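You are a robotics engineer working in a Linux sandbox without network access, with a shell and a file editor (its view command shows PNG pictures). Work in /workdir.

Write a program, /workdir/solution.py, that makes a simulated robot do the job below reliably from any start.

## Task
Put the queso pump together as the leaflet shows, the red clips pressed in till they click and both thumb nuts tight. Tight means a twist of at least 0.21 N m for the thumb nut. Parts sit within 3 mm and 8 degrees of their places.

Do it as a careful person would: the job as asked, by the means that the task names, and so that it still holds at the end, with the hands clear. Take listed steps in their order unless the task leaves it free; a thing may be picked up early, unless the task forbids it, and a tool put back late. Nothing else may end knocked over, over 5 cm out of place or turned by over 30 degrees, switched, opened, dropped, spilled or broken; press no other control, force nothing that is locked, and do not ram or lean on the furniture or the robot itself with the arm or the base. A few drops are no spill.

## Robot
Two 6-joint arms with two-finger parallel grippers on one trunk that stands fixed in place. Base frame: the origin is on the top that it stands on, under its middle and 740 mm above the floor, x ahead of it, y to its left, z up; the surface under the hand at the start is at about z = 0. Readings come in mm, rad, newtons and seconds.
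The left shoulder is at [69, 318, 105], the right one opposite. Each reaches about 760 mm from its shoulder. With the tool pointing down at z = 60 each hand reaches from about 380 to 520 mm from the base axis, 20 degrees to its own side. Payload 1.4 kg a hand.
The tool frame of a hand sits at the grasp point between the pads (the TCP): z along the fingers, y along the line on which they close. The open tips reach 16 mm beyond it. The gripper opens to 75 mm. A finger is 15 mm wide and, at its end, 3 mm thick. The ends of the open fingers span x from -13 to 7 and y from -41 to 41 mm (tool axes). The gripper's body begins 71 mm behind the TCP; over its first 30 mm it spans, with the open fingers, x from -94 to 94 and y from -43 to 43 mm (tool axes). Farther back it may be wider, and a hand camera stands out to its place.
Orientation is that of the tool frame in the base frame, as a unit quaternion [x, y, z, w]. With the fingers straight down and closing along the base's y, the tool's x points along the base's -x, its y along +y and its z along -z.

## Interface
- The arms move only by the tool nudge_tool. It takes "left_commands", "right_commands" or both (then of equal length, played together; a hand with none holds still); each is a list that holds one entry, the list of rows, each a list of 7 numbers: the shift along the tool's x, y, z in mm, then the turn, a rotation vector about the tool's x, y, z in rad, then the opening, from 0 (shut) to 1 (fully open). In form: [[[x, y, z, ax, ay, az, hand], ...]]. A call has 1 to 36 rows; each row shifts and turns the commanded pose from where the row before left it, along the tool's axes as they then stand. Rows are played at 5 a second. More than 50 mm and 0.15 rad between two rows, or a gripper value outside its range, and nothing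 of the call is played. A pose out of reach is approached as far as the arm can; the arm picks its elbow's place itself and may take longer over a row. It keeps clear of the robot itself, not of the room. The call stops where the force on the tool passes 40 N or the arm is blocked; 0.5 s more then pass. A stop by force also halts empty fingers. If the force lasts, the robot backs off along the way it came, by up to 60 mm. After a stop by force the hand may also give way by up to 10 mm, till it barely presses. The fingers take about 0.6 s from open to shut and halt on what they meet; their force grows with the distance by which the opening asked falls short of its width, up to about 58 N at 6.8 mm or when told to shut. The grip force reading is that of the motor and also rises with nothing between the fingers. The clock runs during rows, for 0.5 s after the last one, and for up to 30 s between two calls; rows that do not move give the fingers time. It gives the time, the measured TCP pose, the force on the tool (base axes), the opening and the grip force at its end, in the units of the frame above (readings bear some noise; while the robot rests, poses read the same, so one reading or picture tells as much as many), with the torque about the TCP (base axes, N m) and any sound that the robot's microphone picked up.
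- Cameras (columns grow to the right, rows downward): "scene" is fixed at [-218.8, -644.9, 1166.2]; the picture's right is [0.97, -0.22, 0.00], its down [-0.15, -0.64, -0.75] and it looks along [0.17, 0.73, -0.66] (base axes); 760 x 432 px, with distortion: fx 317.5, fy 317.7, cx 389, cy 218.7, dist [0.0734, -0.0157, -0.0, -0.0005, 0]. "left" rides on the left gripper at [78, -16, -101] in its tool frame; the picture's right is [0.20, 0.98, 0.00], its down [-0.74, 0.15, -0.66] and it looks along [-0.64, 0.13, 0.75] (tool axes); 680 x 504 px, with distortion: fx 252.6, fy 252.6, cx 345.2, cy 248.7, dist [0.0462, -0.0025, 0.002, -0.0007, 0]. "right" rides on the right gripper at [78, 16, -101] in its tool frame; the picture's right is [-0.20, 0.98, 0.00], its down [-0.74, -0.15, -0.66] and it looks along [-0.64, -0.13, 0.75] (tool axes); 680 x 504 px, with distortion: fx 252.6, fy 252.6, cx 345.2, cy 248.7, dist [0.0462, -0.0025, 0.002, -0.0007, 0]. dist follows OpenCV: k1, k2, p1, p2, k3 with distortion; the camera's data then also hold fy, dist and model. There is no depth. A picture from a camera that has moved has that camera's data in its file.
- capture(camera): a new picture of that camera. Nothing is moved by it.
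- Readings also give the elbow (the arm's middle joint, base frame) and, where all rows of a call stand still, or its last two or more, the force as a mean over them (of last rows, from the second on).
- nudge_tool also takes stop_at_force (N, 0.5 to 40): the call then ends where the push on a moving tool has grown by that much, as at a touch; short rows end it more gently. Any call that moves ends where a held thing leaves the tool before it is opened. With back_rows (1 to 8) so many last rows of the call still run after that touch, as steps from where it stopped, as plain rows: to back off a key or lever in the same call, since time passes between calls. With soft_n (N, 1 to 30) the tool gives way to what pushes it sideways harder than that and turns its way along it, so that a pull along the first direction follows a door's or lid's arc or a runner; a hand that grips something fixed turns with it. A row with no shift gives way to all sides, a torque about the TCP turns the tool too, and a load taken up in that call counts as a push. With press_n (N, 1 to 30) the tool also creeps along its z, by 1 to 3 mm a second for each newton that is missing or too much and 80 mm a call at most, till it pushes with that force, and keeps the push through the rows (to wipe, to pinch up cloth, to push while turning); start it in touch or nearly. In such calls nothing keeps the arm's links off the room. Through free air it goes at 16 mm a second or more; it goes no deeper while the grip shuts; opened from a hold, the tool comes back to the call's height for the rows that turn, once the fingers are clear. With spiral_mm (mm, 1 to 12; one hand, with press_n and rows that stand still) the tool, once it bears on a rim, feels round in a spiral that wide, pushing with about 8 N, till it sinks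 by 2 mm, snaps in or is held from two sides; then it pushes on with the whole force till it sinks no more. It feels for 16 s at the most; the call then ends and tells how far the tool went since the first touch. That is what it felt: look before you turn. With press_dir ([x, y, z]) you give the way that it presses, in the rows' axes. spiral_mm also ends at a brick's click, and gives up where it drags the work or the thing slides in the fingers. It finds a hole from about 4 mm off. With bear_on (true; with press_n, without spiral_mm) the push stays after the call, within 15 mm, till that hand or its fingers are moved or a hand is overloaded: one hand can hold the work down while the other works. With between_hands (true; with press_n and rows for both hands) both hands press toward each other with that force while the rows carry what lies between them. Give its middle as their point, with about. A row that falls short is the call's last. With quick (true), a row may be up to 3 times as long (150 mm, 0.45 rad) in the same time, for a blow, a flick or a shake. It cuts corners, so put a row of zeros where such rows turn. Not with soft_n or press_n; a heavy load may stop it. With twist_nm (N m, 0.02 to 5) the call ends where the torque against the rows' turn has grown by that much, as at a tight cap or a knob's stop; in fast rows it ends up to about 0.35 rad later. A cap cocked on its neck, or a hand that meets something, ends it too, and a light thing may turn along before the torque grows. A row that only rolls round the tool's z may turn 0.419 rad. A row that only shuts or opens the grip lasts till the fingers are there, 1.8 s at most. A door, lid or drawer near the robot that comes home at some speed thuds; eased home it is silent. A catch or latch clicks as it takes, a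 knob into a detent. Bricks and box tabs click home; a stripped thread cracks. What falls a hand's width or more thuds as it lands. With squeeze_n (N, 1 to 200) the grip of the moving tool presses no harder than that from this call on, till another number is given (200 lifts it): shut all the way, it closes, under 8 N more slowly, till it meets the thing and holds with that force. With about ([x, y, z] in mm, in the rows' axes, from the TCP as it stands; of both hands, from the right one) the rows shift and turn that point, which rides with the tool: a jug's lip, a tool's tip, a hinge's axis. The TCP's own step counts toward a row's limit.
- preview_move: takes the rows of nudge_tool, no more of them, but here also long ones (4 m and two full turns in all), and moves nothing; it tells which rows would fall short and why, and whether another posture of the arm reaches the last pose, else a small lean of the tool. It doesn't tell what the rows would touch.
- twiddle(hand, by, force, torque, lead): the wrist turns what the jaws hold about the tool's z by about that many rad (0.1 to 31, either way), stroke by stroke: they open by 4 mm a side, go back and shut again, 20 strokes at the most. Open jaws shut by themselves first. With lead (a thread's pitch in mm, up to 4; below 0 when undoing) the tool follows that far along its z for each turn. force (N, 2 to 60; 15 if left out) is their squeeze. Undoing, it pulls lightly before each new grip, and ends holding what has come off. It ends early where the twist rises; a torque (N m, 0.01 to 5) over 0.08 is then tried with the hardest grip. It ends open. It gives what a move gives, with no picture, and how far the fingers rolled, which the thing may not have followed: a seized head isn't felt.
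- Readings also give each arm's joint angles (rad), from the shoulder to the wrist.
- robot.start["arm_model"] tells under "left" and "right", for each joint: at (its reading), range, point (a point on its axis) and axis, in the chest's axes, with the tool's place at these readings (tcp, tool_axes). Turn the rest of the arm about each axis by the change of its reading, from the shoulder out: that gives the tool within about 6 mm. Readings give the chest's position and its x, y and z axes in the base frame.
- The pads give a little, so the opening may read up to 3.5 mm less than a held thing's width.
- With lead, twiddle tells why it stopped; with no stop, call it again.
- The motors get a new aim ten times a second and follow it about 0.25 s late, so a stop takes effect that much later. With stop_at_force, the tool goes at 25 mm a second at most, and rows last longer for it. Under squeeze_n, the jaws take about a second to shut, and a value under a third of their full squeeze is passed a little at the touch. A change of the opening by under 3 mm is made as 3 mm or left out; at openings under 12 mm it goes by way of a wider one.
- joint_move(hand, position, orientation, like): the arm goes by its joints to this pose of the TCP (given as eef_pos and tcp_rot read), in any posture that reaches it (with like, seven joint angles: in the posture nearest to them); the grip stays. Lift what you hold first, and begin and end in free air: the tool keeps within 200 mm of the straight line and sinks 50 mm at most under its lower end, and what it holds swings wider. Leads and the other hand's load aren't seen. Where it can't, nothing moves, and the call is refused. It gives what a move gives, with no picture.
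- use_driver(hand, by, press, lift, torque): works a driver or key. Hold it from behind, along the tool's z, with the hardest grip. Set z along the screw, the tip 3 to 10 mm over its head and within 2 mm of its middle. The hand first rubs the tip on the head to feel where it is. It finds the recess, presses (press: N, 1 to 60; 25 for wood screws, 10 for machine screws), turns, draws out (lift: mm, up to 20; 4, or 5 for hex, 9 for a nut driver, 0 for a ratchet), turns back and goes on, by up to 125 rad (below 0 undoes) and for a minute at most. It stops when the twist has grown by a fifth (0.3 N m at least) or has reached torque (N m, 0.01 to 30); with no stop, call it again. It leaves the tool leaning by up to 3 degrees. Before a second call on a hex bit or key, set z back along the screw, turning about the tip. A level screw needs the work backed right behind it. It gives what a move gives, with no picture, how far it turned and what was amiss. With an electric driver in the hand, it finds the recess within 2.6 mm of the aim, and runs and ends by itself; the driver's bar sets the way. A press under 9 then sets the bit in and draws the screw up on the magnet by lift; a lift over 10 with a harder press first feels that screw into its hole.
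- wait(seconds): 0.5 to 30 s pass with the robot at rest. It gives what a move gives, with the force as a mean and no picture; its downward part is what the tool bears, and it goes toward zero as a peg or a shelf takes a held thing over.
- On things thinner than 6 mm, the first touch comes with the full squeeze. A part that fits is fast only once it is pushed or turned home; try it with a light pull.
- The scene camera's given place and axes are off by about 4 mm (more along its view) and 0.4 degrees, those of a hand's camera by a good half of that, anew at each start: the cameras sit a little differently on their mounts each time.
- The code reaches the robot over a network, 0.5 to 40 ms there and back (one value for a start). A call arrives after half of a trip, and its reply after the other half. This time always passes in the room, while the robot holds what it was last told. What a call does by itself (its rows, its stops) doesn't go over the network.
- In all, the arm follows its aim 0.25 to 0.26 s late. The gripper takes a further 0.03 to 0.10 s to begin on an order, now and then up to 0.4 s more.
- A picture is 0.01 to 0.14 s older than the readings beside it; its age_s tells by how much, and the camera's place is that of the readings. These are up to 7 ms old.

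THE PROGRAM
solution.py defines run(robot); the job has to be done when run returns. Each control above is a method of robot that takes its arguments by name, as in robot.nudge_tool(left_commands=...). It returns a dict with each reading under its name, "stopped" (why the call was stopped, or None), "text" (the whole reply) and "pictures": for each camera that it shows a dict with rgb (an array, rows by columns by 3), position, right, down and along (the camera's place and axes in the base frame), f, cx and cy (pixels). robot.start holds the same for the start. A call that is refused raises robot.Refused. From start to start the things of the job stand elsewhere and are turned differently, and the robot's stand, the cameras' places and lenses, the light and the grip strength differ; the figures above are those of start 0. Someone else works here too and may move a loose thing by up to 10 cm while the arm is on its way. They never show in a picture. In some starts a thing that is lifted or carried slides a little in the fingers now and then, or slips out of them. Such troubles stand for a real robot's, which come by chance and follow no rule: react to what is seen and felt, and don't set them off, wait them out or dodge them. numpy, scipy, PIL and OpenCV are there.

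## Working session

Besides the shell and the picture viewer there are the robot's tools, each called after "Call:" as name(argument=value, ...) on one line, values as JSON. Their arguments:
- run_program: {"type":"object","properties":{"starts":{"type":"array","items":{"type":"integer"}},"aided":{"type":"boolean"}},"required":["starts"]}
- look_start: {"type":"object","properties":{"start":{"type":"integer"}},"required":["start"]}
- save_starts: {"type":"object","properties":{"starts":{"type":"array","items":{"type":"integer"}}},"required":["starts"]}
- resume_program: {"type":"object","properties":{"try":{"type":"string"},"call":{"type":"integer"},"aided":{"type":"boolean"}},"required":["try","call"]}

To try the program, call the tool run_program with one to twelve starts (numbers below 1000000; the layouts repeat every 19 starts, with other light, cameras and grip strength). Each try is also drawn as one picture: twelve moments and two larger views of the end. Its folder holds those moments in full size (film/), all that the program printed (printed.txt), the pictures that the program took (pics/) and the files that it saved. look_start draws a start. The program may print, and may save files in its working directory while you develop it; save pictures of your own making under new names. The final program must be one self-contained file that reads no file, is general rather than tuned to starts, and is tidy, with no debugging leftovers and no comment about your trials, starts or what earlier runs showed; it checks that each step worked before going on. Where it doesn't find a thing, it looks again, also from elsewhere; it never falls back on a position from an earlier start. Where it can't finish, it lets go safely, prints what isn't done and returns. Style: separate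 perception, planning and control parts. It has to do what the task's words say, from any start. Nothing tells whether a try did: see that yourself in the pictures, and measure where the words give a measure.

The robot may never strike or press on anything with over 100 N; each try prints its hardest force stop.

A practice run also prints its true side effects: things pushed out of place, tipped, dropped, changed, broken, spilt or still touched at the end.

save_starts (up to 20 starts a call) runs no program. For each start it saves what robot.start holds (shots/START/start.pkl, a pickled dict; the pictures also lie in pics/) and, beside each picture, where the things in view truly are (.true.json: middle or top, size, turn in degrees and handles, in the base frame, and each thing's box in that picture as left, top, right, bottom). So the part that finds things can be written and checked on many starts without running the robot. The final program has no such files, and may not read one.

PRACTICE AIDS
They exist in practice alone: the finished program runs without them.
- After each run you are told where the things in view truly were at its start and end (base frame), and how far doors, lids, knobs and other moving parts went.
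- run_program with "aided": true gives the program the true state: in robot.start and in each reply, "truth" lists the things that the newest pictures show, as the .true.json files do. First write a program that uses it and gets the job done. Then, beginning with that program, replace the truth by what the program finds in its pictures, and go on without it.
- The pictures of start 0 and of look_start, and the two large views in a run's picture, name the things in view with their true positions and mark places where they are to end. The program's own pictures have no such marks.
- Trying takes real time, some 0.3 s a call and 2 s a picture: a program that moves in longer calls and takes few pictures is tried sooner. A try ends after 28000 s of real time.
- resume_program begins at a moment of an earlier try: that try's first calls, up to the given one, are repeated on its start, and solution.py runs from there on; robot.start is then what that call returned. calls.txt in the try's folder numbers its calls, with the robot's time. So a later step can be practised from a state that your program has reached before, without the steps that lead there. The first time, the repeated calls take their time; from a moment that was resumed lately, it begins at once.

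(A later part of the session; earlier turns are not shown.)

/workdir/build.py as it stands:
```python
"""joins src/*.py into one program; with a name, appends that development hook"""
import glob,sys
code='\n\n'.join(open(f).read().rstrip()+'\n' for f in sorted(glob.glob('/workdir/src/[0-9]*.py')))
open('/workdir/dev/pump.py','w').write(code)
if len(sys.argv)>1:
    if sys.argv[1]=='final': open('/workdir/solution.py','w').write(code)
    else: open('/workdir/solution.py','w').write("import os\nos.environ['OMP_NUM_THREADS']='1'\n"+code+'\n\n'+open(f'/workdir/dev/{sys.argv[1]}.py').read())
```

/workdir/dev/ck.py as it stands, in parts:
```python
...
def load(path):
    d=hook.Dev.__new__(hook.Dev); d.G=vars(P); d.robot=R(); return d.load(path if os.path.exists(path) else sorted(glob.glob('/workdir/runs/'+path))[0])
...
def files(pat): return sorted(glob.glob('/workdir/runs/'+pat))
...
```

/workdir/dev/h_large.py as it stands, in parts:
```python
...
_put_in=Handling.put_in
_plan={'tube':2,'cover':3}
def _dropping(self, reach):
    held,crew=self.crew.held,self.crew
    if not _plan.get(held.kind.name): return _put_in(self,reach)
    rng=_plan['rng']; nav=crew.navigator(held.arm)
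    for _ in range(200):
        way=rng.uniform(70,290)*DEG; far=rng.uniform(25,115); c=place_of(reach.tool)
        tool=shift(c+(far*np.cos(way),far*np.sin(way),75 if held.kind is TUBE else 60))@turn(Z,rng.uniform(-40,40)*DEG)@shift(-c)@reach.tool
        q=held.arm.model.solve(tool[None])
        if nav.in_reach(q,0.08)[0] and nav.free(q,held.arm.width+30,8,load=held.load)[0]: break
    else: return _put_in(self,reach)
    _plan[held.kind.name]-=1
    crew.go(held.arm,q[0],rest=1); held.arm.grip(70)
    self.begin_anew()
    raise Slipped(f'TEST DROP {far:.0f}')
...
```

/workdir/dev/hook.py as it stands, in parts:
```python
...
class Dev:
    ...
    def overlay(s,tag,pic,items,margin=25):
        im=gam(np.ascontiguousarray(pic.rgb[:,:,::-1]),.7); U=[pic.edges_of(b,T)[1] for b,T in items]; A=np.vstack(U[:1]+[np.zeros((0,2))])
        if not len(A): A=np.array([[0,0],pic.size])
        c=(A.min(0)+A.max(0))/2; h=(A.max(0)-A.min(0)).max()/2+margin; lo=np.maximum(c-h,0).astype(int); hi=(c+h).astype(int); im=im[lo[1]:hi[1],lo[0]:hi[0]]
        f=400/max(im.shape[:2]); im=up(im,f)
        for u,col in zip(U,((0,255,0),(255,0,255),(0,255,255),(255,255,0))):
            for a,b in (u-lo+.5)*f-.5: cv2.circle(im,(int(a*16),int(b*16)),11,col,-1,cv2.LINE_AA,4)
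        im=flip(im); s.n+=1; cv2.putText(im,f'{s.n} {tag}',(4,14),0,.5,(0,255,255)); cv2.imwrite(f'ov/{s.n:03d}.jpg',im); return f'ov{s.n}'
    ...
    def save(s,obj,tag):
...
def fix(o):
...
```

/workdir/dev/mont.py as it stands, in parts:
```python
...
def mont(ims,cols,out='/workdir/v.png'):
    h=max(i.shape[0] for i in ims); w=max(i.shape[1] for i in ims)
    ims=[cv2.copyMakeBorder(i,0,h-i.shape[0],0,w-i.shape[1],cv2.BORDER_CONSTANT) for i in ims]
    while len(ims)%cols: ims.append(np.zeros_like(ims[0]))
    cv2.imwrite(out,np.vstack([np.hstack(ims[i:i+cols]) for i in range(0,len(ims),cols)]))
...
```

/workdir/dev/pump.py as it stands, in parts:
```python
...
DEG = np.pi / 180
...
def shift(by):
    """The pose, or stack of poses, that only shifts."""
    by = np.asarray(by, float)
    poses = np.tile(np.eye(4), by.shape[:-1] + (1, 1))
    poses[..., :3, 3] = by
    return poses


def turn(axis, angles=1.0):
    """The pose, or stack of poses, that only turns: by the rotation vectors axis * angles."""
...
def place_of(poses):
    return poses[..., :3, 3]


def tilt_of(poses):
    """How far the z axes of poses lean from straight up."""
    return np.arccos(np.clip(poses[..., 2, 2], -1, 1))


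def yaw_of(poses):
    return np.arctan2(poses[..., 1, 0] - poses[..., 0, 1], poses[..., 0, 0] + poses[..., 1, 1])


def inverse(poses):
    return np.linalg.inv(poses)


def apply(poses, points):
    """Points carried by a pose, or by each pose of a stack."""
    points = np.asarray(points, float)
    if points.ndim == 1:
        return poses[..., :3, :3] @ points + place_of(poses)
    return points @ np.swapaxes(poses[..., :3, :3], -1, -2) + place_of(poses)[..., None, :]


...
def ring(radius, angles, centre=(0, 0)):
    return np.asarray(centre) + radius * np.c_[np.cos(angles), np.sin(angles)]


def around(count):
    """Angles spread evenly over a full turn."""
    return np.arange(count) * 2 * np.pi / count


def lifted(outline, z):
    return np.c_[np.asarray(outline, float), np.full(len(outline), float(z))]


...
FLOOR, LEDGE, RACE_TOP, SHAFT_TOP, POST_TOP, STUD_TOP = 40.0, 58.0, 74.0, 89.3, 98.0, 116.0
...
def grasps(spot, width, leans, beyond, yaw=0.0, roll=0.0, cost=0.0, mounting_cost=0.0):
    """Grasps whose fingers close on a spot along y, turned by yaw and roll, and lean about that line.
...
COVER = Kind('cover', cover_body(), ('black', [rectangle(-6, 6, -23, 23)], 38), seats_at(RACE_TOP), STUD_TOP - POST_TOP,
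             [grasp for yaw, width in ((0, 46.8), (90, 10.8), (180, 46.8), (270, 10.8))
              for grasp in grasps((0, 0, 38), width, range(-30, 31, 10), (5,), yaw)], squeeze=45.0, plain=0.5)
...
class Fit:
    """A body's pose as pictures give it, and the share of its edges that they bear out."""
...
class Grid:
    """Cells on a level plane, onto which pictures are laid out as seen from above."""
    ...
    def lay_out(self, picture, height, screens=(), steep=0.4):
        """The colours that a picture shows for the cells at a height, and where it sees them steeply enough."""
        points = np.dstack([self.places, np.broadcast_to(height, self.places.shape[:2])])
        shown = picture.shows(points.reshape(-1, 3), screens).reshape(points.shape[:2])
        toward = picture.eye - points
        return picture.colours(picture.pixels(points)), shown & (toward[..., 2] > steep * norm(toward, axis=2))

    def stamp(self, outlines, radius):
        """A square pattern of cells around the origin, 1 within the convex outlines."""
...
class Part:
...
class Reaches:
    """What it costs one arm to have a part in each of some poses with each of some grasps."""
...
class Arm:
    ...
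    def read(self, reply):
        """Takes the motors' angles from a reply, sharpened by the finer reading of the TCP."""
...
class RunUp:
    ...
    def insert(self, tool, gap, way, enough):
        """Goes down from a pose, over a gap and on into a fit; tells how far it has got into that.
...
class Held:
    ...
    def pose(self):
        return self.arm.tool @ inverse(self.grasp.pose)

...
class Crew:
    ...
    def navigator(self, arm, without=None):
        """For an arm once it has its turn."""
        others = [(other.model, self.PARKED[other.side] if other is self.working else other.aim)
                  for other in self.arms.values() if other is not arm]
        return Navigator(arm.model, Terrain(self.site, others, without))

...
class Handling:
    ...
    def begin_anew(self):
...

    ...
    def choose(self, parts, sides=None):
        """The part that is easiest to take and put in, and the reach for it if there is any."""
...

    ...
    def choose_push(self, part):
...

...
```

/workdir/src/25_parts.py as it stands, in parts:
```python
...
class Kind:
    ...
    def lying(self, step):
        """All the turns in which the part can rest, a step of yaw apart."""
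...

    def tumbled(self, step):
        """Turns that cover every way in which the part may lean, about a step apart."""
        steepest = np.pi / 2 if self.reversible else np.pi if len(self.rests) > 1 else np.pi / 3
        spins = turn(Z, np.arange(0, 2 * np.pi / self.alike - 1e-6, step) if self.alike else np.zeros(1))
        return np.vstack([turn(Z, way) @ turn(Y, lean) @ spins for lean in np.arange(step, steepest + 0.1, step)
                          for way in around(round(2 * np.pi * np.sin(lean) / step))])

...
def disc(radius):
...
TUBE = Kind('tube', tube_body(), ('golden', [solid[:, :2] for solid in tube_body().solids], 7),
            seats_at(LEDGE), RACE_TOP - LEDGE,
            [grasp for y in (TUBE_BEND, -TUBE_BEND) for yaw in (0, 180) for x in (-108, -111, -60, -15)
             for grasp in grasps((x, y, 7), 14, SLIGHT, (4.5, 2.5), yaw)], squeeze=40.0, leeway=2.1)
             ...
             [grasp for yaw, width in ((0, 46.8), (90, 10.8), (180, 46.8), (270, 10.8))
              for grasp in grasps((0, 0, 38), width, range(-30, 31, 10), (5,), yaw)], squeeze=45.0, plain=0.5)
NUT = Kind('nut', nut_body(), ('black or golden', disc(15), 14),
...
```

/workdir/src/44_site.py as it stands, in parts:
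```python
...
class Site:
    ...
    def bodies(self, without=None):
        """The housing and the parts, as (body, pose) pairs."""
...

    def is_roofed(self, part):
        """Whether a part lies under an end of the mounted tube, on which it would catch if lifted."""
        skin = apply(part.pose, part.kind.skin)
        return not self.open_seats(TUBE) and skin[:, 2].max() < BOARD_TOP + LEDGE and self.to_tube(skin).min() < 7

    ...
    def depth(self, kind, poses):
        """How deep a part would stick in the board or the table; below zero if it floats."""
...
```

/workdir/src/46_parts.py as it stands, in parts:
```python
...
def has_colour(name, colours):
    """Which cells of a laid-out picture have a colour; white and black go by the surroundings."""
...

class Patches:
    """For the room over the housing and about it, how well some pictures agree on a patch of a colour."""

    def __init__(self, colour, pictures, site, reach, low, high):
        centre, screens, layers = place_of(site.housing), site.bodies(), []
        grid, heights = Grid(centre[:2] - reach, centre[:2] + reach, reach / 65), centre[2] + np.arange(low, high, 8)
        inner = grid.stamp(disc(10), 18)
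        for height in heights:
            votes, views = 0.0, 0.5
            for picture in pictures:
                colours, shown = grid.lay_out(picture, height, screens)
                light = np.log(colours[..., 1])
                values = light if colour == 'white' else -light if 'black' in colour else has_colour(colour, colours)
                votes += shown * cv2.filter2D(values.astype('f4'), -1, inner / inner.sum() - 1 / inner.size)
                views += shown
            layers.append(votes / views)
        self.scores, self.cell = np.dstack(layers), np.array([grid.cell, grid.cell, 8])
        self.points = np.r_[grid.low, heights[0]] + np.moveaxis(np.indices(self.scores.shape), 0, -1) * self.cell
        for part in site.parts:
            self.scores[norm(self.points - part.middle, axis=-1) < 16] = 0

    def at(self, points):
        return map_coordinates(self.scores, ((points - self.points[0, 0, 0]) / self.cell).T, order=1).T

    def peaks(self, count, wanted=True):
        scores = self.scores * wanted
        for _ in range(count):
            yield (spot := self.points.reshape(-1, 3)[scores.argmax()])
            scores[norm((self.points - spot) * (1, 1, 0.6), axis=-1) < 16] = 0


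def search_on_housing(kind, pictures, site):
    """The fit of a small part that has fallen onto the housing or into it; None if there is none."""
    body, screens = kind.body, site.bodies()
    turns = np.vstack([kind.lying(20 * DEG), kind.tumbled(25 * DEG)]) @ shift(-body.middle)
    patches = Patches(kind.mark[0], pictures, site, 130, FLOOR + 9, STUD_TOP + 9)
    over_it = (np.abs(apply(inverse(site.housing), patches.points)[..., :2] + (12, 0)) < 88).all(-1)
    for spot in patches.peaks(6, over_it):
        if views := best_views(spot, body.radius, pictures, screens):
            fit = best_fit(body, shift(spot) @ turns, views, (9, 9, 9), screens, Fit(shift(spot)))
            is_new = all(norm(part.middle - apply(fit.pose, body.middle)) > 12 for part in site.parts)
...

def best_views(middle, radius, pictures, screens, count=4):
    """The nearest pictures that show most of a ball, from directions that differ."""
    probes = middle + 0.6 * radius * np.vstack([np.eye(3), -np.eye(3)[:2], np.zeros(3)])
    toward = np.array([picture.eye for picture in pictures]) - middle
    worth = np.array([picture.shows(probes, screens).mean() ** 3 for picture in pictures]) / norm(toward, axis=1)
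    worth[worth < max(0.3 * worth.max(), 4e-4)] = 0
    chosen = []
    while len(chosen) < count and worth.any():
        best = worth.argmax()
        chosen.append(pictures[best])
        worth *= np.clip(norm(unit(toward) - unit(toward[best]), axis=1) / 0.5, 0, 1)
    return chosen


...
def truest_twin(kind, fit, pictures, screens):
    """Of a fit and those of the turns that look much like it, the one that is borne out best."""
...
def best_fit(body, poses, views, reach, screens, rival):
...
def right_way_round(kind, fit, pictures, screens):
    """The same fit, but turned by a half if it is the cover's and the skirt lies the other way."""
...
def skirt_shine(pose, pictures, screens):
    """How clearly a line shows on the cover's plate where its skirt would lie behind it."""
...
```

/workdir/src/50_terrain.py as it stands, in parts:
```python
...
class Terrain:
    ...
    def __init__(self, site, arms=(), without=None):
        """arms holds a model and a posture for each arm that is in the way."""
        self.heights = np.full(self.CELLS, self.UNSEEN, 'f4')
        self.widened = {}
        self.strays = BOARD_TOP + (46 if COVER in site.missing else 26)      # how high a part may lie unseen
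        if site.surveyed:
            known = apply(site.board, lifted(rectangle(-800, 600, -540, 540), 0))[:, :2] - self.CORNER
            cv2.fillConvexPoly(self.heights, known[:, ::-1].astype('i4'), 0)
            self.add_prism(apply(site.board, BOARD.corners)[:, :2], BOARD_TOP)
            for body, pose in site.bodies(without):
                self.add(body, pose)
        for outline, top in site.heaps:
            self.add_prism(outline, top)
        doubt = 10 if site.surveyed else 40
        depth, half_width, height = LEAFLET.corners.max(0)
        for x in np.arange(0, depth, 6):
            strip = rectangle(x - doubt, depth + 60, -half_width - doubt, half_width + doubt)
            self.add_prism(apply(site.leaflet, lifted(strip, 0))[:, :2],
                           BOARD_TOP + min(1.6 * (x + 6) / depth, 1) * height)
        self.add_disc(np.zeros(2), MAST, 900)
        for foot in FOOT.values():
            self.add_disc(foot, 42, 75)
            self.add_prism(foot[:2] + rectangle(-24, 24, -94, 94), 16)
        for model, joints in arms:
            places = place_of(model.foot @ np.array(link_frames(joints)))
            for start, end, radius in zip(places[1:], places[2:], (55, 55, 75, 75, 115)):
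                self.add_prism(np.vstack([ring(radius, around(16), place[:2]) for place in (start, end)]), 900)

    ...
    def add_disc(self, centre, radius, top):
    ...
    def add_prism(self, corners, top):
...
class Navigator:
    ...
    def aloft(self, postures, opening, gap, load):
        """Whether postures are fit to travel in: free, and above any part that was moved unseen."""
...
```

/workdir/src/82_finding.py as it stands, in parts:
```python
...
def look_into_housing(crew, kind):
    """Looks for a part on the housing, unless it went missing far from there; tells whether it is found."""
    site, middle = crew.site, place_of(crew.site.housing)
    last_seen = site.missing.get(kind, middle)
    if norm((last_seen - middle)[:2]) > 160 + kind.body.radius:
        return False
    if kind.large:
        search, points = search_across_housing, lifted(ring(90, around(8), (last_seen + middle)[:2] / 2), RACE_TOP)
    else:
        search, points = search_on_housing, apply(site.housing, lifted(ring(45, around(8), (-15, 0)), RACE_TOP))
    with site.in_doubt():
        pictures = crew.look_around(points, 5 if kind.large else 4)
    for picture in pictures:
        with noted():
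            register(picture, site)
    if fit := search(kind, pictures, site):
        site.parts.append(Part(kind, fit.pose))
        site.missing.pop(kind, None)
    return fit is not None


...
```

View /workdir/v.png

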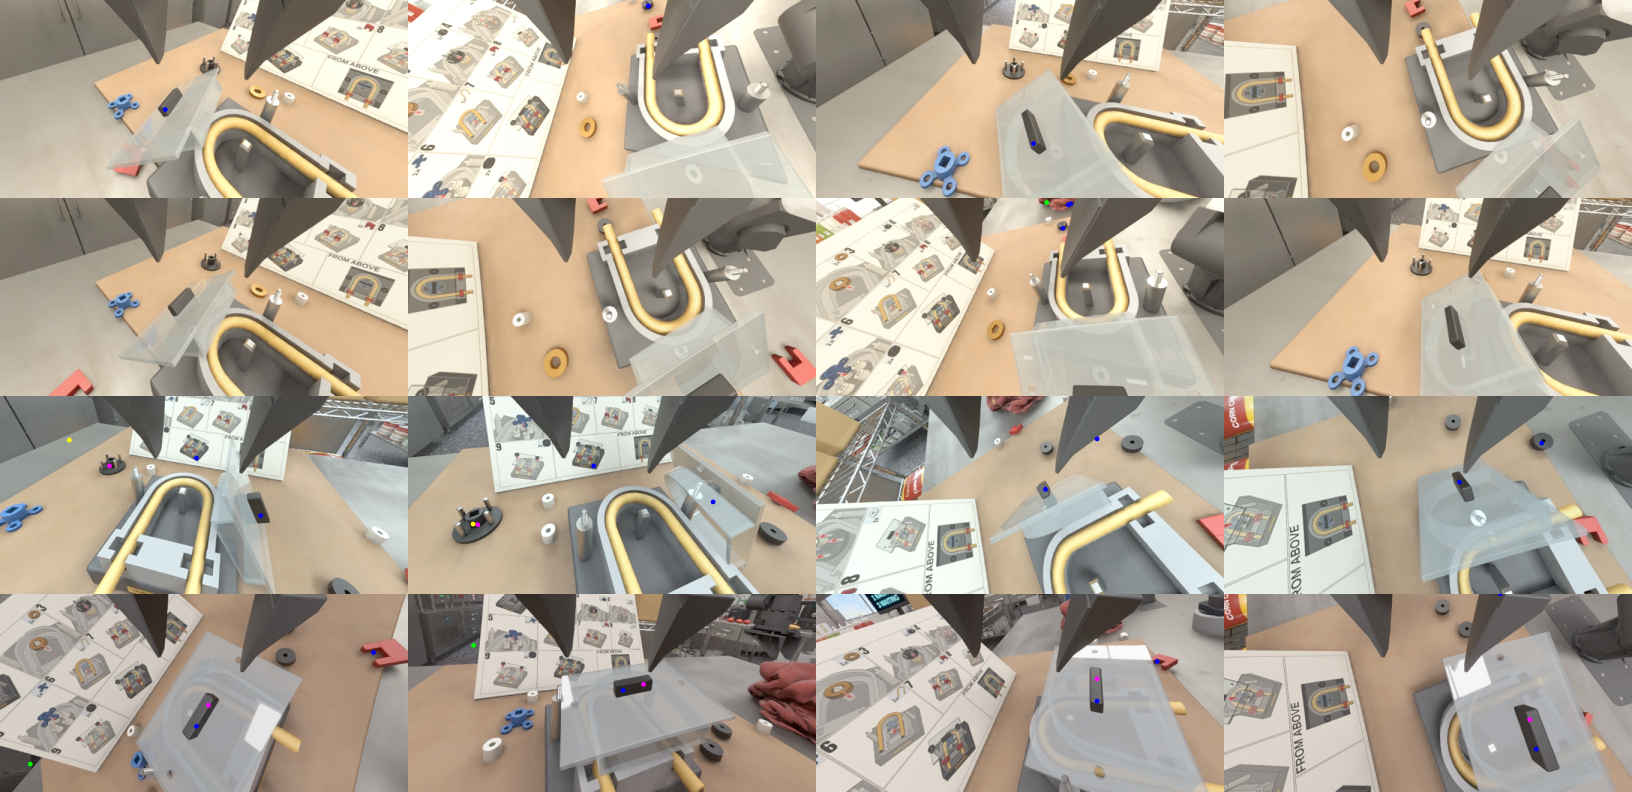

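```bash
cd /workdir; python3 - <<'E'
p='/workdir/src/46_parts.py'; s=open(p).read()
old=s[s.index("class Patches"):s.index("def best_views")]
new='''class Patches:
    """For the room over the housing and about it, how well some pictures agree on a patch of a part's colour."""

    def __init__(self, kind, pictures, site):
        centre, screens, colour, layers = place_of(site.housing), site.bodies(), kind.mark[0], []
        reach, low, high, doubt = (230, 7, STUD_TOP + 50, 3.0) if kind.large else (130, FLOOR + 9, STUD_TOP + 9, 0.5)
        grid, heights = Grid(centre[:2] - reach, centre[:2] + reach, reach / 65), centre[2] + np.arange(low, high, 8)
        inner = grid.stamp(disc(10), 18)
        for height in heights:
            votes, views = 0.0, doubt
            for picture in pictures:
                colours, shown = grid.lay_out(picture, height, screens)
                light = np.log(colours[..., 1])
                values = light if colour == 'white' else -light if 'black' in colour else has_colour(colour, colours)
                votes += shown * cv2.filter2D(values.astype('f4'), -1, inner / inner.sum() - 1 / inner.size)
                views += shown
            layers.append(votes / views)
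        self.scores, self.cell = np.dstack(layers), np.array([grid.cell, grid.cell, 8])
        self.points = np.r_[grid.low, heights[0]] + np.moveaxis(np.indices(self.scores.shape), 0, -1) * self.cell
        for part in site.parts:
            self.scores[norm(self.points - part.middle, axis=-1) < 16] = 0

    def at(self, points):
        return map_coordinates(self.scores, ((points - self.points[0, 0, 0]) / self.cell).T, order=1).T

    def peaks(self, count, apart, wanted):
        scores = self.scores * wanted
        for _ in range(count):
            yield (spot := self.points.reshape(-1, 3)[scores.argmax()])
            scores[norm((self.points - spot) * (1, 1, 0.6), axis=-1) < apart] = 0


def search_on_housing(kind, pictures, site):
    """The fit of a small part that has fallen onto the housing or into it; None if there is none."""
    body, screens, patches = kind.body, site.bodies(), Patches(kind, pictures, site)
    turns = np.vstack([kind.lying(20 * DEG), kind.tumbled(25 * DEG)]) @ shift(-body.middle)
    over_it = (np.abs(apply(inverse(site.housing), patches.points)[..., :2] + (12, 0)) < 88).all(-1)
    for spot in patches.peaks(6, 16, over_it):
        if views := best_views(spot, body.radius, pictures, screens):
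            fit = best_fit(body, shift(spot) @ turns, views, (9, 9, 9), screens, Fit(shift(spot)))
            is_new = all(norm(part.middle - apply(fit.pose, body.middle)) > 12 for part in site.parts)
            if fit.support > 0.65 and fit.length > 250 and is_new:
                return truest_twin(kind, fit, views, screens)
    return None


def marked_poses(kind, pictures, site):
    """Poses of a large part, near the housing and leaning in any way, in which its mark covers its colour."""
    (_, marks, height), patches = kind.mark, Patches(kind, pictures, site)
    spine = lifted(np.vstack([0.7 * mark + 0.3 * mark.mean(0) for mark in marks]), height)[::len(marks) // 3 + 1]
    anchor = np.r_[marks[len(marks) // 2].mean(0), height]
    turns = np.vstack([kind.lying(8 * DEG), kind.tumbled(8 * DEG)]) @ shift(-anchor)
    near_it = norm((patches.points - place_of(site.housing))[..., :2], axis=-1) < 270 - kind.body.radius
    poses = np.vstack([shift(spot) @ turns for spot in patches.peaks(50, 10, near_it)])
    poses = poses[np.argsort(-np.concatenate([patches.at(apply(some, spine)).mean(1)
                                              for some in np.array_split(poses, 50)]))[:20000]]
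    return poses[site.depth(kind, poses) < 12]


def search_across_housing(kind, pictures, site):
    """The fit of a large part that has fallen across the housing or leans on it; None if there is none."""
    body, screens, left, fits = kind.body, site.bodies(), marked_poses(kind, pictures, site), []
    nods = turn(np.stack(np.meshgrid(*3 * [np.arange(-6, 7, 3) * DEG]), -1).reshape(-1, 3))
    while len(left) and len(fits) < 3:
        middle = apply(left[0], body.middle)
        there = norm(apply(left, body.middle) - middle, axis=1) < 40
        poses, left, fit = left[there][:400], left[~there], Fit(left[0])
        views = best_views(middle, body.radius, pictures, screens)
        for _ in range(3 if views else 0):
            fit = best_fit(body, poses, views, (9, 9, 9), screens, fit)
            poses = fit.pose @ shift(body.middle) @ nods @ shift(-body.middle)
        fits.append(fit)
    best = max(fits, key=lambda fit: fit.merit, default=Fit(None))
    if DEBUG: print([(round(f.support,2),round(f.length),apply(f.pose,body.middle).round().tolist(),round(tilt_of(f.pose)/DEG)) for f in fits]); return best
    return right_way_round(kind, best, pictures, screens) if best.support > kind.plain and best.length > 1000 else None


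DEBUG = False


'''
s=s.replace(old,new); open(p,'w').write(s)
p='/workdir/src/25_parts.py'; s=open(p).read()
s=s.replace("        steepest = np.pi / 2 if self.reversible else np.pi if len(self.rests) > 1 else np.pi / 3\n",
"        steepest = (90 if self.reversible else 180 if len(self.rests) > 1 else 75 if self.large else 60) * DEG\n"); open(p,'w').write(s)
p='/workdir/src/44_site.py'; s=open(p).read()
s=s.replace('''    def is_roofed(self''','''    def may_be_on_housing(self, kind):
        """Whether a part that is not in view may have fallen on the housing; a large one must have been aloft."""
        offset = self.missing.get(kind, place_of(self.housing)) - place_of(self.housing)
        return norm(offset[:2]) < 160 + kind.body.radius and (offset[2] > 30 or not kind.large)

    def is_roofed(self'''); open(p,'w').write(s)
p='/workdir/src/50_terrain.py'; s=open(p).read()
s=s.replace('''        for outline, top in site.heaps:
            self.add_prism(outline, top)
''','''        if any(kind.large and site.may_be_on_housing(kind) for kind in site.missing):
            self.add_disc(place_of(site.housing), 170, 165)
        for outline, top in site.heaps:
            self.add_prism(outline, top)
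'''); open(p,'w').write(s)
p='/workdir/src/82_finding.py'; s=open(p).read()
s=s.replace('''    """Looks for a part on the housing, unless it went missing far from there; tells whether it is found."""
    site, middle = crew.site, place_of(crew.site.housing)
    last_seen = site.missing.get(kind, middle)
    if norm((last_seen - middle)[:2]) > 160 + kind.body.radius:
        return False
    if kind.large:
        search, points = search_across_housing, lifted(ring(90, around(8), (last_seen + middle)[:2] / 2), RACE_TOP)
''','''    """Looks for a part on the housing, if it may lie there; tells whether it is found."""
    site = crew.site
    if not site.may_be_on_housing(kind):
        return False
    if kind.large:
        search, points = search_across_housing, lifted(ring(90, around(8), site.missing[kind][:2]), RACE_TOP)
''')
s=s.replace('''    site.missing.pop(kind, None)
    return False''','''    if not kind.large:
        site.missing.pop(kind, None)
    return False''')
open(p,'w').write(s)
E
python3 build.py; cat > dev/t_y.py <<'E'
import sys; sys.path.insert(0,'/workdir/dev')
from ck import *
P.DEBUG=True
d=hook.Dev.__new__(hook.Dev); d.n=int(sys.argv[2])*100+700; os.makedirs('ov',exist_ok=True)
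o=[]
for f in files(sys.argv[1])[int(sys.argv[2])::2]:
    kind,pictures,site=load(f); fix(site); t=time.time(); print(f[14:],end=' ')
    fit=search_across_housing(kind,pictures,site); print('   ',round(time.time()-t),'s',flush=True)
    if fit.pose is None: continue
    v=best_views(apply(fit.pose,kind.body.middle),kind.body.radius,pictures,site.bodies()) or pictures
    o+=[cv2.resize(cv2.imread('ov/'+d.overlay(f[23:35],p,[(kind.body,fit.pose)],30)[2:]+'.jpg'),None,fx=.6,fy=.6) for p in v[:1]]
mont(o,8,f'/tmp/v{sys.argv[2]}.png')
E
cat > dev/both2.sh <<'E'
cd /tmp; export OMP_NUM_THREADS=1
python3 /workdir/dev/t_y.py "$1" 0 > a.txt 2>&1 & python3 /workdir/dev/t_y.py "$1" 1 > b.txt 2>&1; wait
cat a.txt b.txt | sed 's/np.float64//g' | tr -d '\n' | sed 's/ s\(03\|04\)/ s\n\1/g'; echo
python3 -c "
import sys; sys.path.insert(0,'/workdir/dev'); from mont import *
mont([cv2.imread('/tmp/v0.png'),cv2.imread('/tmp/v1.png')],1)"
E
bash dev/both2.sh '037_*/*onh*'
```

```text
037_start283/ck_0063_onh_tube.pkl [((0.91), 2037, [267.0, 236.0, 69.0], 35), ((0.9), 1320, [267.0, 235.0, 69.0], 35), (0.0, 0, [182.0, 211.0, 125.0], 56)]    22 s
037_start283/ck_0105_onh_tube.pkl [((0.85), 2638, [161.0, 233.0, 57.0], 35), ((0.9), 2510, [161.0, 232.0, 59.0], 35), (0.0, 0, [160.0, 264.0, 107.0], 64)]    26 s
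037_start283/ck_0297_onh_cover.pkl [(0.0, 0, [230.0, 310.0, 76.0], 64), ((0.75), 2700, [283.0, 483.0, 54.0], 21), (0.0, 0, [187.0, 314.0, 78.0], 72)]    33 s
037_start283/ck_0463_onh_cover.pkl [((0.82), 2229, [397.0, 380.0, 44.0], 8), (0.0, 0, [140.0, 311.0, 80.0], 80), (0.0, 0, [222.0, 282.0, 80.0], 80)]    34 s
037_start283/ck_0574_onh_cover.pkl [((0.82), 2722, [196.0, 508.0, 46.0], 3), (0.0, 0, [224.0, 357.0, 70.0], 72), (0.0, 0, [171.0, 467.0, 80.0], 48)]    24 s
037_start283/ck_0675_onh_cover.pkl [(0.0, 0, [231.0, 312.0, 74.0], 56), ((0.52), 1835, [167.0, 318.0, 67.0], 72), ((0.68), 3226, [222.0, 446.0, 66.0], 41)]    33 s
037_start284/ck_0172_onh_cover.pkl [((0.72), 2217, [406.0, 264.0, 63.0], 34), (0.0, 0, [298.0, 360.0, 77.0], 64), (0.0, 0, [259.0, 352.0, 81.0], 80)]    34 s
037_start288/ck_0115_onh_cover.pkl [((0.76), 5294, [282.0, 346.0, 122.0], 11), (0.0, 0, [299.0, 365.0, 121.0], 80), (0.0, 0, [241.0, 234.0, 62.0], 32)]    28 s
037_start283/ck_0090_onh_tube.pkl [((0.92), 2622, [162.0, 232.0, 59.0], 35), (0.0, 0, [142.0, 170.0, 87.0], 56), ((0.92), 2044, [162.0, 232.0, 59.0], 35)]    21 s
037_start283/ck_0160_onh_cover.pkl [((0.73), 2986, [218.0, 460.0, 67.0], 41), (0.0, 0, [215.0, 364.0, 62.0], 32), ((0.39), 1903, [249.0, 300.0, 76.0], 67)]    30 s
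037_start283/ck_0368_onh_cover.pkl [(0.0, 0, [222.0, 282.0, 80.0], 80), (0.0, 0, [234.0, 320.0, 68.0], 64), ((0.83), 2050, [397.0, 380.0, 43.0], 8)]    28 s
037_start283/ck_0526_onh_cover.pkl [(0.0, 0, [231.0, 311.0, 74.0], 56), ((0.83), 2518, [397.0, 381.0, 43.0], 8), ((0.36), 2715, [171.0, 324.0, 76.0], 74)]    34 s
037_start283/ck_0606_onh_cover.pkl [((0.73), 3968, [225.0, 449.0, 68.0], 42), (0.0, 0, [237.0, 199.0, 134.0], 32), (0.0, 0, [259.0, 210.0, 86.0], 32)]    24 s
037_start284/ck_0102_onh_cover.pkl [(0.0, 0, [288.0, 358.0, 81.0], 80), ((0.73), 3767, [327.0, 255.0, 88.0], 61), (0.0, 0, [340.0, 360.0, 62.0], 32)]    30 s
037_start287/ck_0078_onh_tube.pkl [((0.9), 3439, [222.0, 312.0, 79.0], 53), (0.0, 0, [191.0, 331.0, 122.0], 80), (0.0, 0, [193.0, 291.0, 78.0], 64)]    30 s
037_start288/ck_0236_onh_cover.pkl [(0.0, 0, [241.0, 229.0, 54.0], 32), (0.0, 0, [292.0, 393.0, 103.0], 72), (0.0, 0, [366.0, 383.0, 83.0], 56)]    33 s
```

View /workdir/v.png

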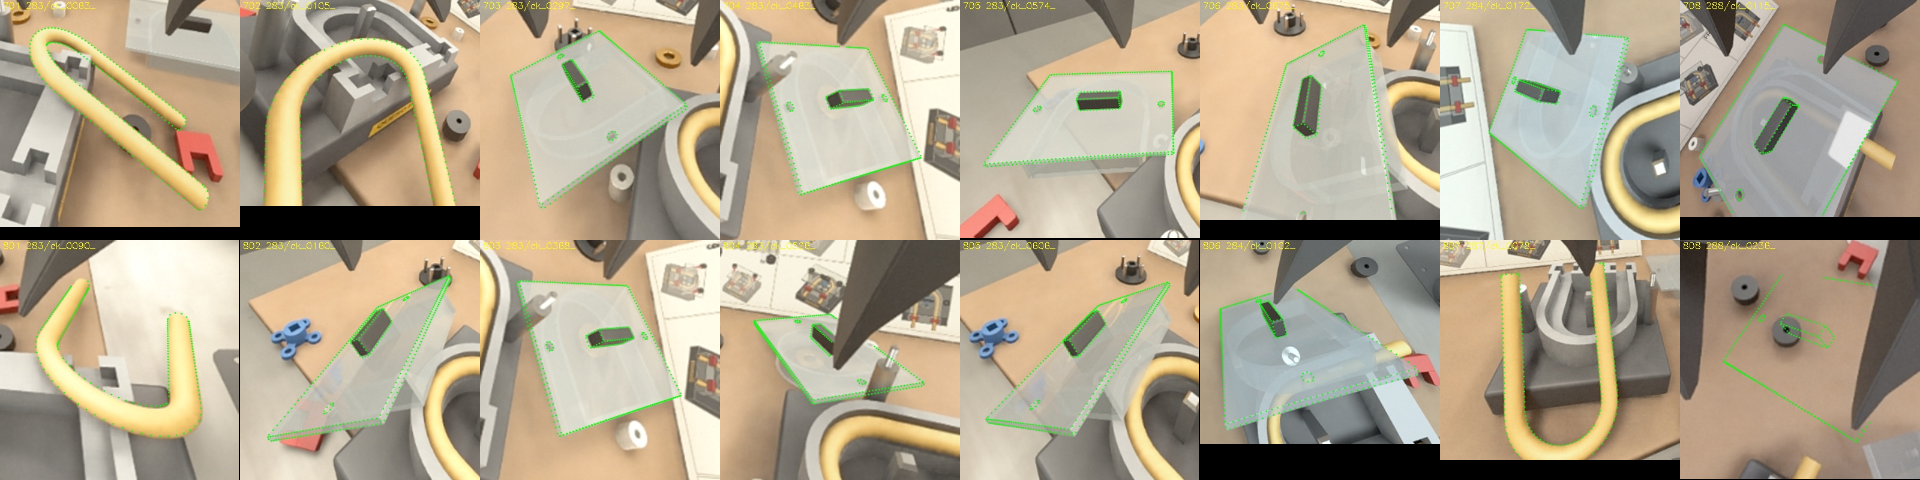

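```bash
cd /workdir; python3 - <<'E'
p='/workdir/src/46_parts.py'; s=open(p).read()
old=s[s.index("def search_across_housing"):s.index("def best_views")]
new='''def search_across_housing(kind, pictures, site):
    """The fit of a large part that has fallen across the housing or leans on it; None if there is none."""
    body, screens, left = kind.body, site.bodies(), marked_poses(kind, pictures, site)
    nods = turn(np.stack(np.meshgrid(*3 * [np.arange(-6, 7, 3) * DEG]), -1).reshape(-1, 3))
    for _ in range(5):
        if len(left):
            middle = apply(left[0], body.middle)
            there = norm(apply(left, body.middle) - middle, axis=1) < 40
            poses, fit, left = left[there][:400], Fit(left[0]), left[~there]
            views = best_views(middle, body.radius, pictures, screens)
            for _ in range(3 if views else 0):
                fit = best_fit(body, poses, views, (9, 9, 9), screens, fit)
                poses = fit.pose @ shift(body.middle) @ nods @ shift(-body.middle)
            if fit.support > 0.62 and fit.length > 1000:
                return right_way_round(kind, fit, pictures, screens)
    return None


'''
s=s.replace(old,new); open(p,'w').write(s)
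E
python3 build.py; cat > dev/t_y.py <<'E'
import sys; sys.path.insert(0,'/workdir/dev')
from ck import *
for f in files(sys.argv[1])[int(sys.argv[2])::2]:
    kind,pictures,site=load(f); fix(site); t=time.time()
    fit=search_across_housing(kind,pictures,site)
    if fit is None: print(f[14:],None,'s'); continue
    job=load(sorted(glob.glob(os.path.dirname(f)+'/*picked_cover*'))[0]); crew=job.crew; crew.held=None; crew.site=site; job.handling.site=site; site.missing={}
    part=Part(kind,fit.pose); site.parts.append(part); job.handling.begin_anew()
    _,reach=job.handling.choose([part])
    sh=[round(float(skirt_shine(p,pictures,site.bodies(part))),1) for p in (fit.pose,fit.pose@turn(Z,np.pi))]
    x=fit.pose[:3,0]; 
    print(f[14:],'tilt',round(tilt_of(fit.pose)/DEG),'yaw to seat',round(yaw_of(inverse(site.housing)@fit.pose)/DEG),sh,reach and (round(reach.cost,1),reach.seat,round(180-tilt_of(reach.tool)/DEG)),round(time.time()-t),'s',flush=True)
E
cat > dev/both2.sh <<'E'
cd /tmp; export OMP_NUM_THREADS=1
python3 /workdir/dev/t_y.py "$1" 0 > a.txt 2>&1 & python3 /workdir/dev/t_y.py "$1" 1 > b.txt 2>&1; wait
cat a.txt b.txt | sed 's/np.float64//g' | sort
E
bash dev/both2.sh '037_*/*onh_cover*'; sed -n 1,75p src/55_grasping.py
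```

```text
037_start283/ck_0160_onh_cover.pkl tilt 41 yaw to seat 25 [15.6, 0.6] ((4.7), np.int64(0), 12) 20 s
037_start283/ck_0297_onh_cover.pkl tilt 21 yaw to seat 40 [9.3, 0.6] ((1.7), np.int64(0), 16) 27 s
037_start283/ck_0368_onh_cover.pkl tilt 8 yaw to seat 28 [13.4, 0.2] ((0.9), np.int64(0), 2) 30 s
037_start283/ck_0463_onh_cover.pkl tilt 8 yaw to seat 28 [5.3, 0.5] ((0.9), np.int64(0), 2) 19 s
037_start283/ck_0526_onh_cover.pkl tilt 8 yaw to seat 28 [27.9, 0.8] ((0.9), np.int64(0), 2) 26 s
037_start283/ck_0574_onh_cover.pkl tilt 3 yaw to seat -44 [15.1, 0.4] ((1.0), np.int64(0), 13) 17 s
037_start283/ck_0606_onh_cover.pkl tilt 42 yaw to seat 13 [15.7, 1.3] ((4.6), np.int64(0), 12) 21 s
037_start283/ck_0675_onh_cover.pkl tilt 41 yaw to seat 8 [8.4, 1.2] ((4.5), np.int64(0), 11) 32 s
037_start284/ck_0102_onh_cover.pkl tilt 61 yaw to seat -3 [2.9, 0.5] None 27 s
037_start284/ck_0172_onh_cover.pkl tilt 34 yaw to seat 56 [4.1, 0.5] None 21 s
037_start288/ck_0115_onh_cover.pkl tilt 11 yaw to seat -7 [12.8, 1.8] ((1.1), np.int64(0), 19) 19 s
037_start288/ck_0236_onh_cover.pkl None s
# ----------------------------------------------------------------------------------------------
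# Planning: grasps, and places to put a part down and take it anew
# ----------------------------------------------------------------------------------------------

@dataclass(eq=False)
class Reach:
    """An arm at a part: the part's pose, the grasp, and how far the fingers may open there."""
    cost: float
    side: str = None
    pose: np.ndarray = None
    grasp: Grasp = None
    opening: float = None
    seat: int = None
    lift: float = 0.0                # how far above its place the part has to be let go

    @property
    def tool(self):
        return self.pose @ self.grasp.pose


def is_awkward(reach):
    """Whether there is no reach, or one that leaves the fingers next to no room."""
    return not reach or reach.opening - reach.grasp.width < 6


class Reaches:
    """What it costs one arm to have a part in each of some poses with each of some grasps."""

    # the slack of the open fingers, their gap beside and below, and the cost of each fit
    FITS = ((14, 4, 2.0, 0.0), (12, 3, 0.8, 0.5), (7, 2, 0.8, 1.2), (5, 1, 0.3, 3.0))

    def __init__(self, navigator, kind, poses, grasps, rise, slant=6 * DEG, mounting=False):
        """The arm must also get higher by rise; the fingers' line may leave the level by slant."""
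        self.side, self.grasps = navigator.model.side, grasps
        self.poses = poses[:, None] @ kind.symmetries
        tools = self.poses[:, :, None] @ np.array([grasp.pose for grasp in grasps])
        lean, tip = np.pi - tilt_of(tools), np.arcsin(np.abs(tools[..., 2, 1]).clip(0, 1))
        upright = self.poses[..., None, 2, 2] > (0.9 if mounting and not kind.reversible else -2)
        index = np.nonzero((lean < 62 * DEG) & (tip < slant) & upright)
        tools = tools[index]
        postures = np.array([navigator.model.solve(shift(up * way_up(tools)) @ tools) for up in (0, rise / 2, rise)])
        costs = (np.array([grasp.cost + mounting * grasp.mounting_cost for grasp in grasps])[index[2]]
                 + (lean[index] / (24 * DEG if mounting else 45 * DEG)) ** 3 + (tip[index] / (20 * DEG)) ** 2
                 + 0.04 / np.maximum(navigator.model.room(postures).min(0), 0.03) + navigator.model.handicap)
        self.index, self.postures = index, postures[-1]
        widths = np.array([grasp.width for grasp in grasps])[index[2]]
        waiting = navigator.in_reach(postures).all(0)
        self.costs, self.openings = np.full(lean.shape, np.inf), np.zeros(lean.shape)
        for slack, beside, below, cost in self.FITS:
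            for width in np.unique(widths[waiting]):
                free = waiting & (widths == width)
                for height in postures[::2]:
                    free[free] = navigator.free(height[free], width + slack, beside, below)
                waiting &= ~free
                found = tuple(axis[free] for axis in index)
                self.costs[found], self.openings[found] = costs[free] + cost, width + slack

    def by_pose(self, onward):
        """For each pose the least cost, given what each grasp costs from there on."""
        return (self.costs.min(1) + onward).min(1, initial=np.inf)

    def by_grasp(self, onward):
        """For each grasp the least cost, given what each pose costs from there on."""
        return (self.costs.min(1) + np.reshape(onward, (-1, 1))).min(0, initial=np.inf)

    def cheapest(self, onward=0.0, arm=None, count=25):
        """The cheapest reaches; onward is added to the table of costs, as is the arm's way there."""
        costs = self.costs + onward
        if arm and arm.side == self.side:
            costs = costs + np.minimum(self.ways(arm.aim), 0.4)
        elif arm:
            costs = costs + 0.8
        order = np.argsort(costs, axis=None)[:count]
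        return [Reach(costs[index], self.side, self.poses[index[:2]], self.grasps[index[2]],
                      self.openings[index], index[0])
```

```bash
cd /workdir; sed -n 76,184p src/55_grasping.py
```

```text
                for index in zip(*np.unravel_index(order, costs.shape)) if np.isfinite(costs[index])]

    def ways(self, joints):
        ways = np.zeros(self.costs.shape)
        ways[self.index] = 1.5 * np.nan_to_num(np.abs(self.postures - joints).max(1))
        return ways


class Planner:
    """Finds the cheapest chain of grasps that brings a part of one kind to an open seat."""

    REGRASP = 3.0
    GOOD_ENOUGH = 6.0
    LIFTS = (0.0, 2.0, 4.5)          # how far above its place a part may be let go
    SLIDES = (8.0, 12.0, 15.0)       # and one that slides down a pin from there

    def __init__(self, site, navigators, kind):
        self.site, self.navigators, self.kind = site, navigators, kind
        self.open_seats, self.terrain = site.open_seats(kind), next(iter(navigators.values())).terrain

    def at_seats(self, side, grasps, lift=0.0):
        seats = shift(lift * Z) @ np.array([self.site.seat(self.kind, index) for index in self.open_seats])
        return Reaches(self.navigators[side], self.kind, seats, grasps, self.kind.entry + 10 - lift, mounting=True)

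    def at_stops(self, side, grasps, lift=0.0):
        return Reaches(self.navigators[side], self.kind, shift(lift * Z) @ self.stops, grasps, 25)

    def spots(self):
        """Roomy places on the board, spread over what the arms reach with ease."""
        centre = place_of(self.site.board)[:2]
        places = Grid(centre - (260, 320), centre + (60, 320), 10.0).places.reshape(-1, 2)
        room = np.zeros(len(places))
        for radius in range(25, 110, 15):
            room[self.terrain.height_near(places, radius) < BOARD_TOP + 3] = radius
        room[self.site.inside_board(places) < 45] = 0
        if self.kind in AFTER_TUBE:
            room[self.site.to_tube(places) < 55] = 0
        radii = np.array([norm(places - navigator.model.foot[:2, 3], axis=1) for navigator in self.navigators.values()])
        spots = []
        for wanted in [*np.abs(radii - 260), *np.abs(radii - 340), *np.abs(radii - 300), radii.max(0), radii.max(0)]:
            worth = np.where(room >= 40, room - 0.4 * wanted, -np.inf)
            if np.isfinite(worth.max()):
                spots.append(places[worth.argmax()])
                room[norm(places - spots[-1], axis=1) < 70] = 0
        return spots

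    @cached_property
    def stops(self):
        """The poses in which the part may be put down on its way."""
        turns = self.kind.lying(30 * DEG)
        poses = np.vstack([self.kind.laid(turns, spot, BOARD_TOP) for spot in self.spots()] + [np.zeros((0, 4, 4))])
        return poses[self.terrain.clears(apply(poses, self.kind.skin), 8, -2)]

    @cached_property
    def mounting(self):
        """For each arm, what it costs to put the part in with each grasp."""
        return {side: self.at_seats(side, self.kind.grasps).by_grasp(0) for side in self.navigators}

    @cached_property
    def by_stops(self):
        """The cost still to come at each stop, and with each grasp of each arm."""
        tables = {side: self.at_stops(side, self.kind.grasps) for side in self.navigators}
        holding = dict(self.mounting)
        for _ in range(4):
            lying = self.REGRASP + np.min([tables[side].by_pose(holding[side]) for side in tables], axis=0)
            holding = {side: np.minimum(holding[side], tables[side].by_grasp(lying)) for side in tables}
        return lying, holding

    def picks(self, pose, sides, working):
        """The best ways to take the part where it lies."""
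        tables = [Reaches(self.navigators[side], self.kind, self.kind.tidied(pose)[None],
                          self.kind.grasps, 25, 40 * DEG)
                  for side in sides or self.navigators]
        reaches = [reach for table in tables for reach in table.cheapest(self.mounting[table.side], working)]
        if not any(reach.cost < self.GOOD_ENOUGH for reach in reaches) and len(self.stops):
            reaches = [reach for table in tables for reach in table.cheapest(self.by_stops[1][table.side], working)]
        return reaches

    def places(self, arm, grasp, to_seat=True):
        """Where best to take the part that an arm holds: to a seat, or to a stop."""
        def lowered(reaches, lift, seats):
            return [replace(reach, cost=reach.cost + min(lift / 2, np.sqrt(lift)), pose=shift(-lift * Z) @ reach.pose,
                            seat=seats and seats[reach.seat], lift=lift) for reach in reaches]

        reaches = []
        for lift in self.LIFTS + self.SLIDES * self.kind.slides if to_seat else ():
            reaches += lowered(self.at_seats(arm.side, [grasp], lift).cheapest(), lift, self.open_seats)
        if not any(reach.cost < self.GOOD_ENOUGH for reach in reaches) and len(self.stops):
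            onward = np.minimum(self.by_stops[0], 50)[:, None, None]
            for lift in self.LIFTS:
                reaches += lowered(self.at_stops(arm.side, [grasp], lift).cheapest(onward), lift, None)
        return sorted(reaches, key=lambda reach: reach.cost)

    def stroke(self, seat, working):
        """The best stroke for a nut: an arm, its opening, and the tool's poses in clockwise order."""
        best, grasps = (np.inf,), [grasp for grasp in self.kind.grasps if not grasp.cost]
        turns = replace(self.kind, alike=72)
        for side, navigator in self.navigators.items():
            table = Reaches(navigator, turns, (seat @ shift(2 * Z))[None], grasps, 24, mounting=True)
            for steps in range(2, turns.alike // 2 + 1):
                runs = (np.arange(turns.alike)[:, None] - np.arange(steps + 1)) % turns.alike
                costs = table.costs[0, runs].max(1) + turns.alike / steps + 0.5 * (side != working.side)
                first, which = np.unravel_index(costs.argmin(), costs.shape)
                if costs[first, which] < best[0]:
                    best = (costs[first, which], side, table.openings[0, runs[first], which].min(),
                            table.poses[0, runs[first]] @ grasps[which].pose)
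        if len(best) == 1:
            raise Setback('no hand can turn it')
        return best[1:]
```

```bash
cd /workdir; cat > dev/t_x.py <<'E'
import sys; sys.path.insert(0,'/workdir/dev')
from ck import *
for f in files('037_start284/*onh_cover*'):
    kind,pictures,site=load(f); fix(site)
    c='/tmp/'+os.path.basename(f)+'.npy'
    if not os.path.exists(c): np.save(c,search_across_housing(kind,pictures,site).pose)
    pose=np.load(c)
    job=load(sorted(glob.glob(os.path.dirname(f)+'/*picked_cover*'))[0]); crew=job.crew; crew.held=None; crew.site=site; job.handling.site=site; site.missing={}
    part=Part(kind,pose); site.parts.append(part); job.handling.begin_anew()
    print(pose.round(2))
    for lim in (30,40,50,60):
        COVER.grasps=[grasp for yaw, width in ((0, 46.8), (90, 10.8), (180, 46.8), (270, 10.8)) for grasp in grasps((0, 0, 38), width, range(-lim, lim+1, 10), (5,), yaw)]
        _,reach=job.handling.choose([part])
        T=Reaches(crew.navigator(crew.working,part),COVER,pose[None],COVER.grasps,25,40*DEG)
        print(lim,len(T.index[0]),np.isfinite(T.costs).sum(),reach and (round(reach.cost,1),reach.seat,round(180-tilt_of(reach.tool)/DEG),reach.grasp.width), job.handling.choose_push(part) is not None)
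E
cd /tmp && OMP_NUM_THREADS=1 python3 /workdir/dev/t_x.py
```

```text
[[  1.     0.02  -0.04 328.02]
 [ -0.05   0.48  -0.87 274.61]
 [  0.     0.87   0.48  76.39]
 [  0.     0.     0.     1.  ]]
30 8 0 None False
40 10 2 (np.float64(5.0), np.int64(0), 21, 10.8) False
50 12 4 (np.float64(5.0), np.int64(0), 21, 10.8) False
60 14 6 (np.float64(5.0), np.int64(0), 21, 10.8) False
[[  0.55  -0.68   0.49 395.02]
 [  0.83   0.48  -0.27 270.65]
 [ -0.05   0.56   0.83  43.59]
 [  0.     0.     0.     1.  ]]
30 26 0 None False
40 32 1 (np.float64(4.7), np.int64(0), 7, 10.8) False
50 38 2 (np.float64(4.7), np.int64(0), 7, 10.8) False
60 40 3 (np.float64(4.7), np.int64(0), 7, 10.8) False
```

```bash
cd /workdir; python3 - <<'E'
p='/workdir/src/25_parts.py'; s=open(p).read()
old='''              for grasp in grasps((0, 0, 38), width, range(-30, 31, 10), (5,), yaw)], squeeze=45.0, plain=0.5)'''
new='''              for leans, cost in ((range(-30, 31, 10), 0), ((-50, -40, 40, 50), 2))
              for grasp in grasps((0, 0, 38), width, leans, (5,), yaw, cost=cost)], squeeze=45.0, plain=0.5)'''
assert old in s; open(p,'w').write(s.replace(old,new))
p='/workdir/dev/h_large.py'; s=open(p).read()
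s=s.replace("for _ in range(200):","for n in range(300):").replace("75 if held.kind is TUBE else 60","(70 if held.kind is TUBE else 55)+n/8").replace("held.arm.width+30,8,","held.arm.width+10,5,").replace("{'tube':2,'cover':3}","{'tube':1,'cover':2}").replace("rng.uniform(25,115)","rng.uniform(10,115)")
open(p,'w').write(s)
E
grep -n DEBUG src/*.py; awk 'length>120' src/*.py; python3 build.py h_large; python3 -m py_compile solution.py
```

```text
(no output)
```

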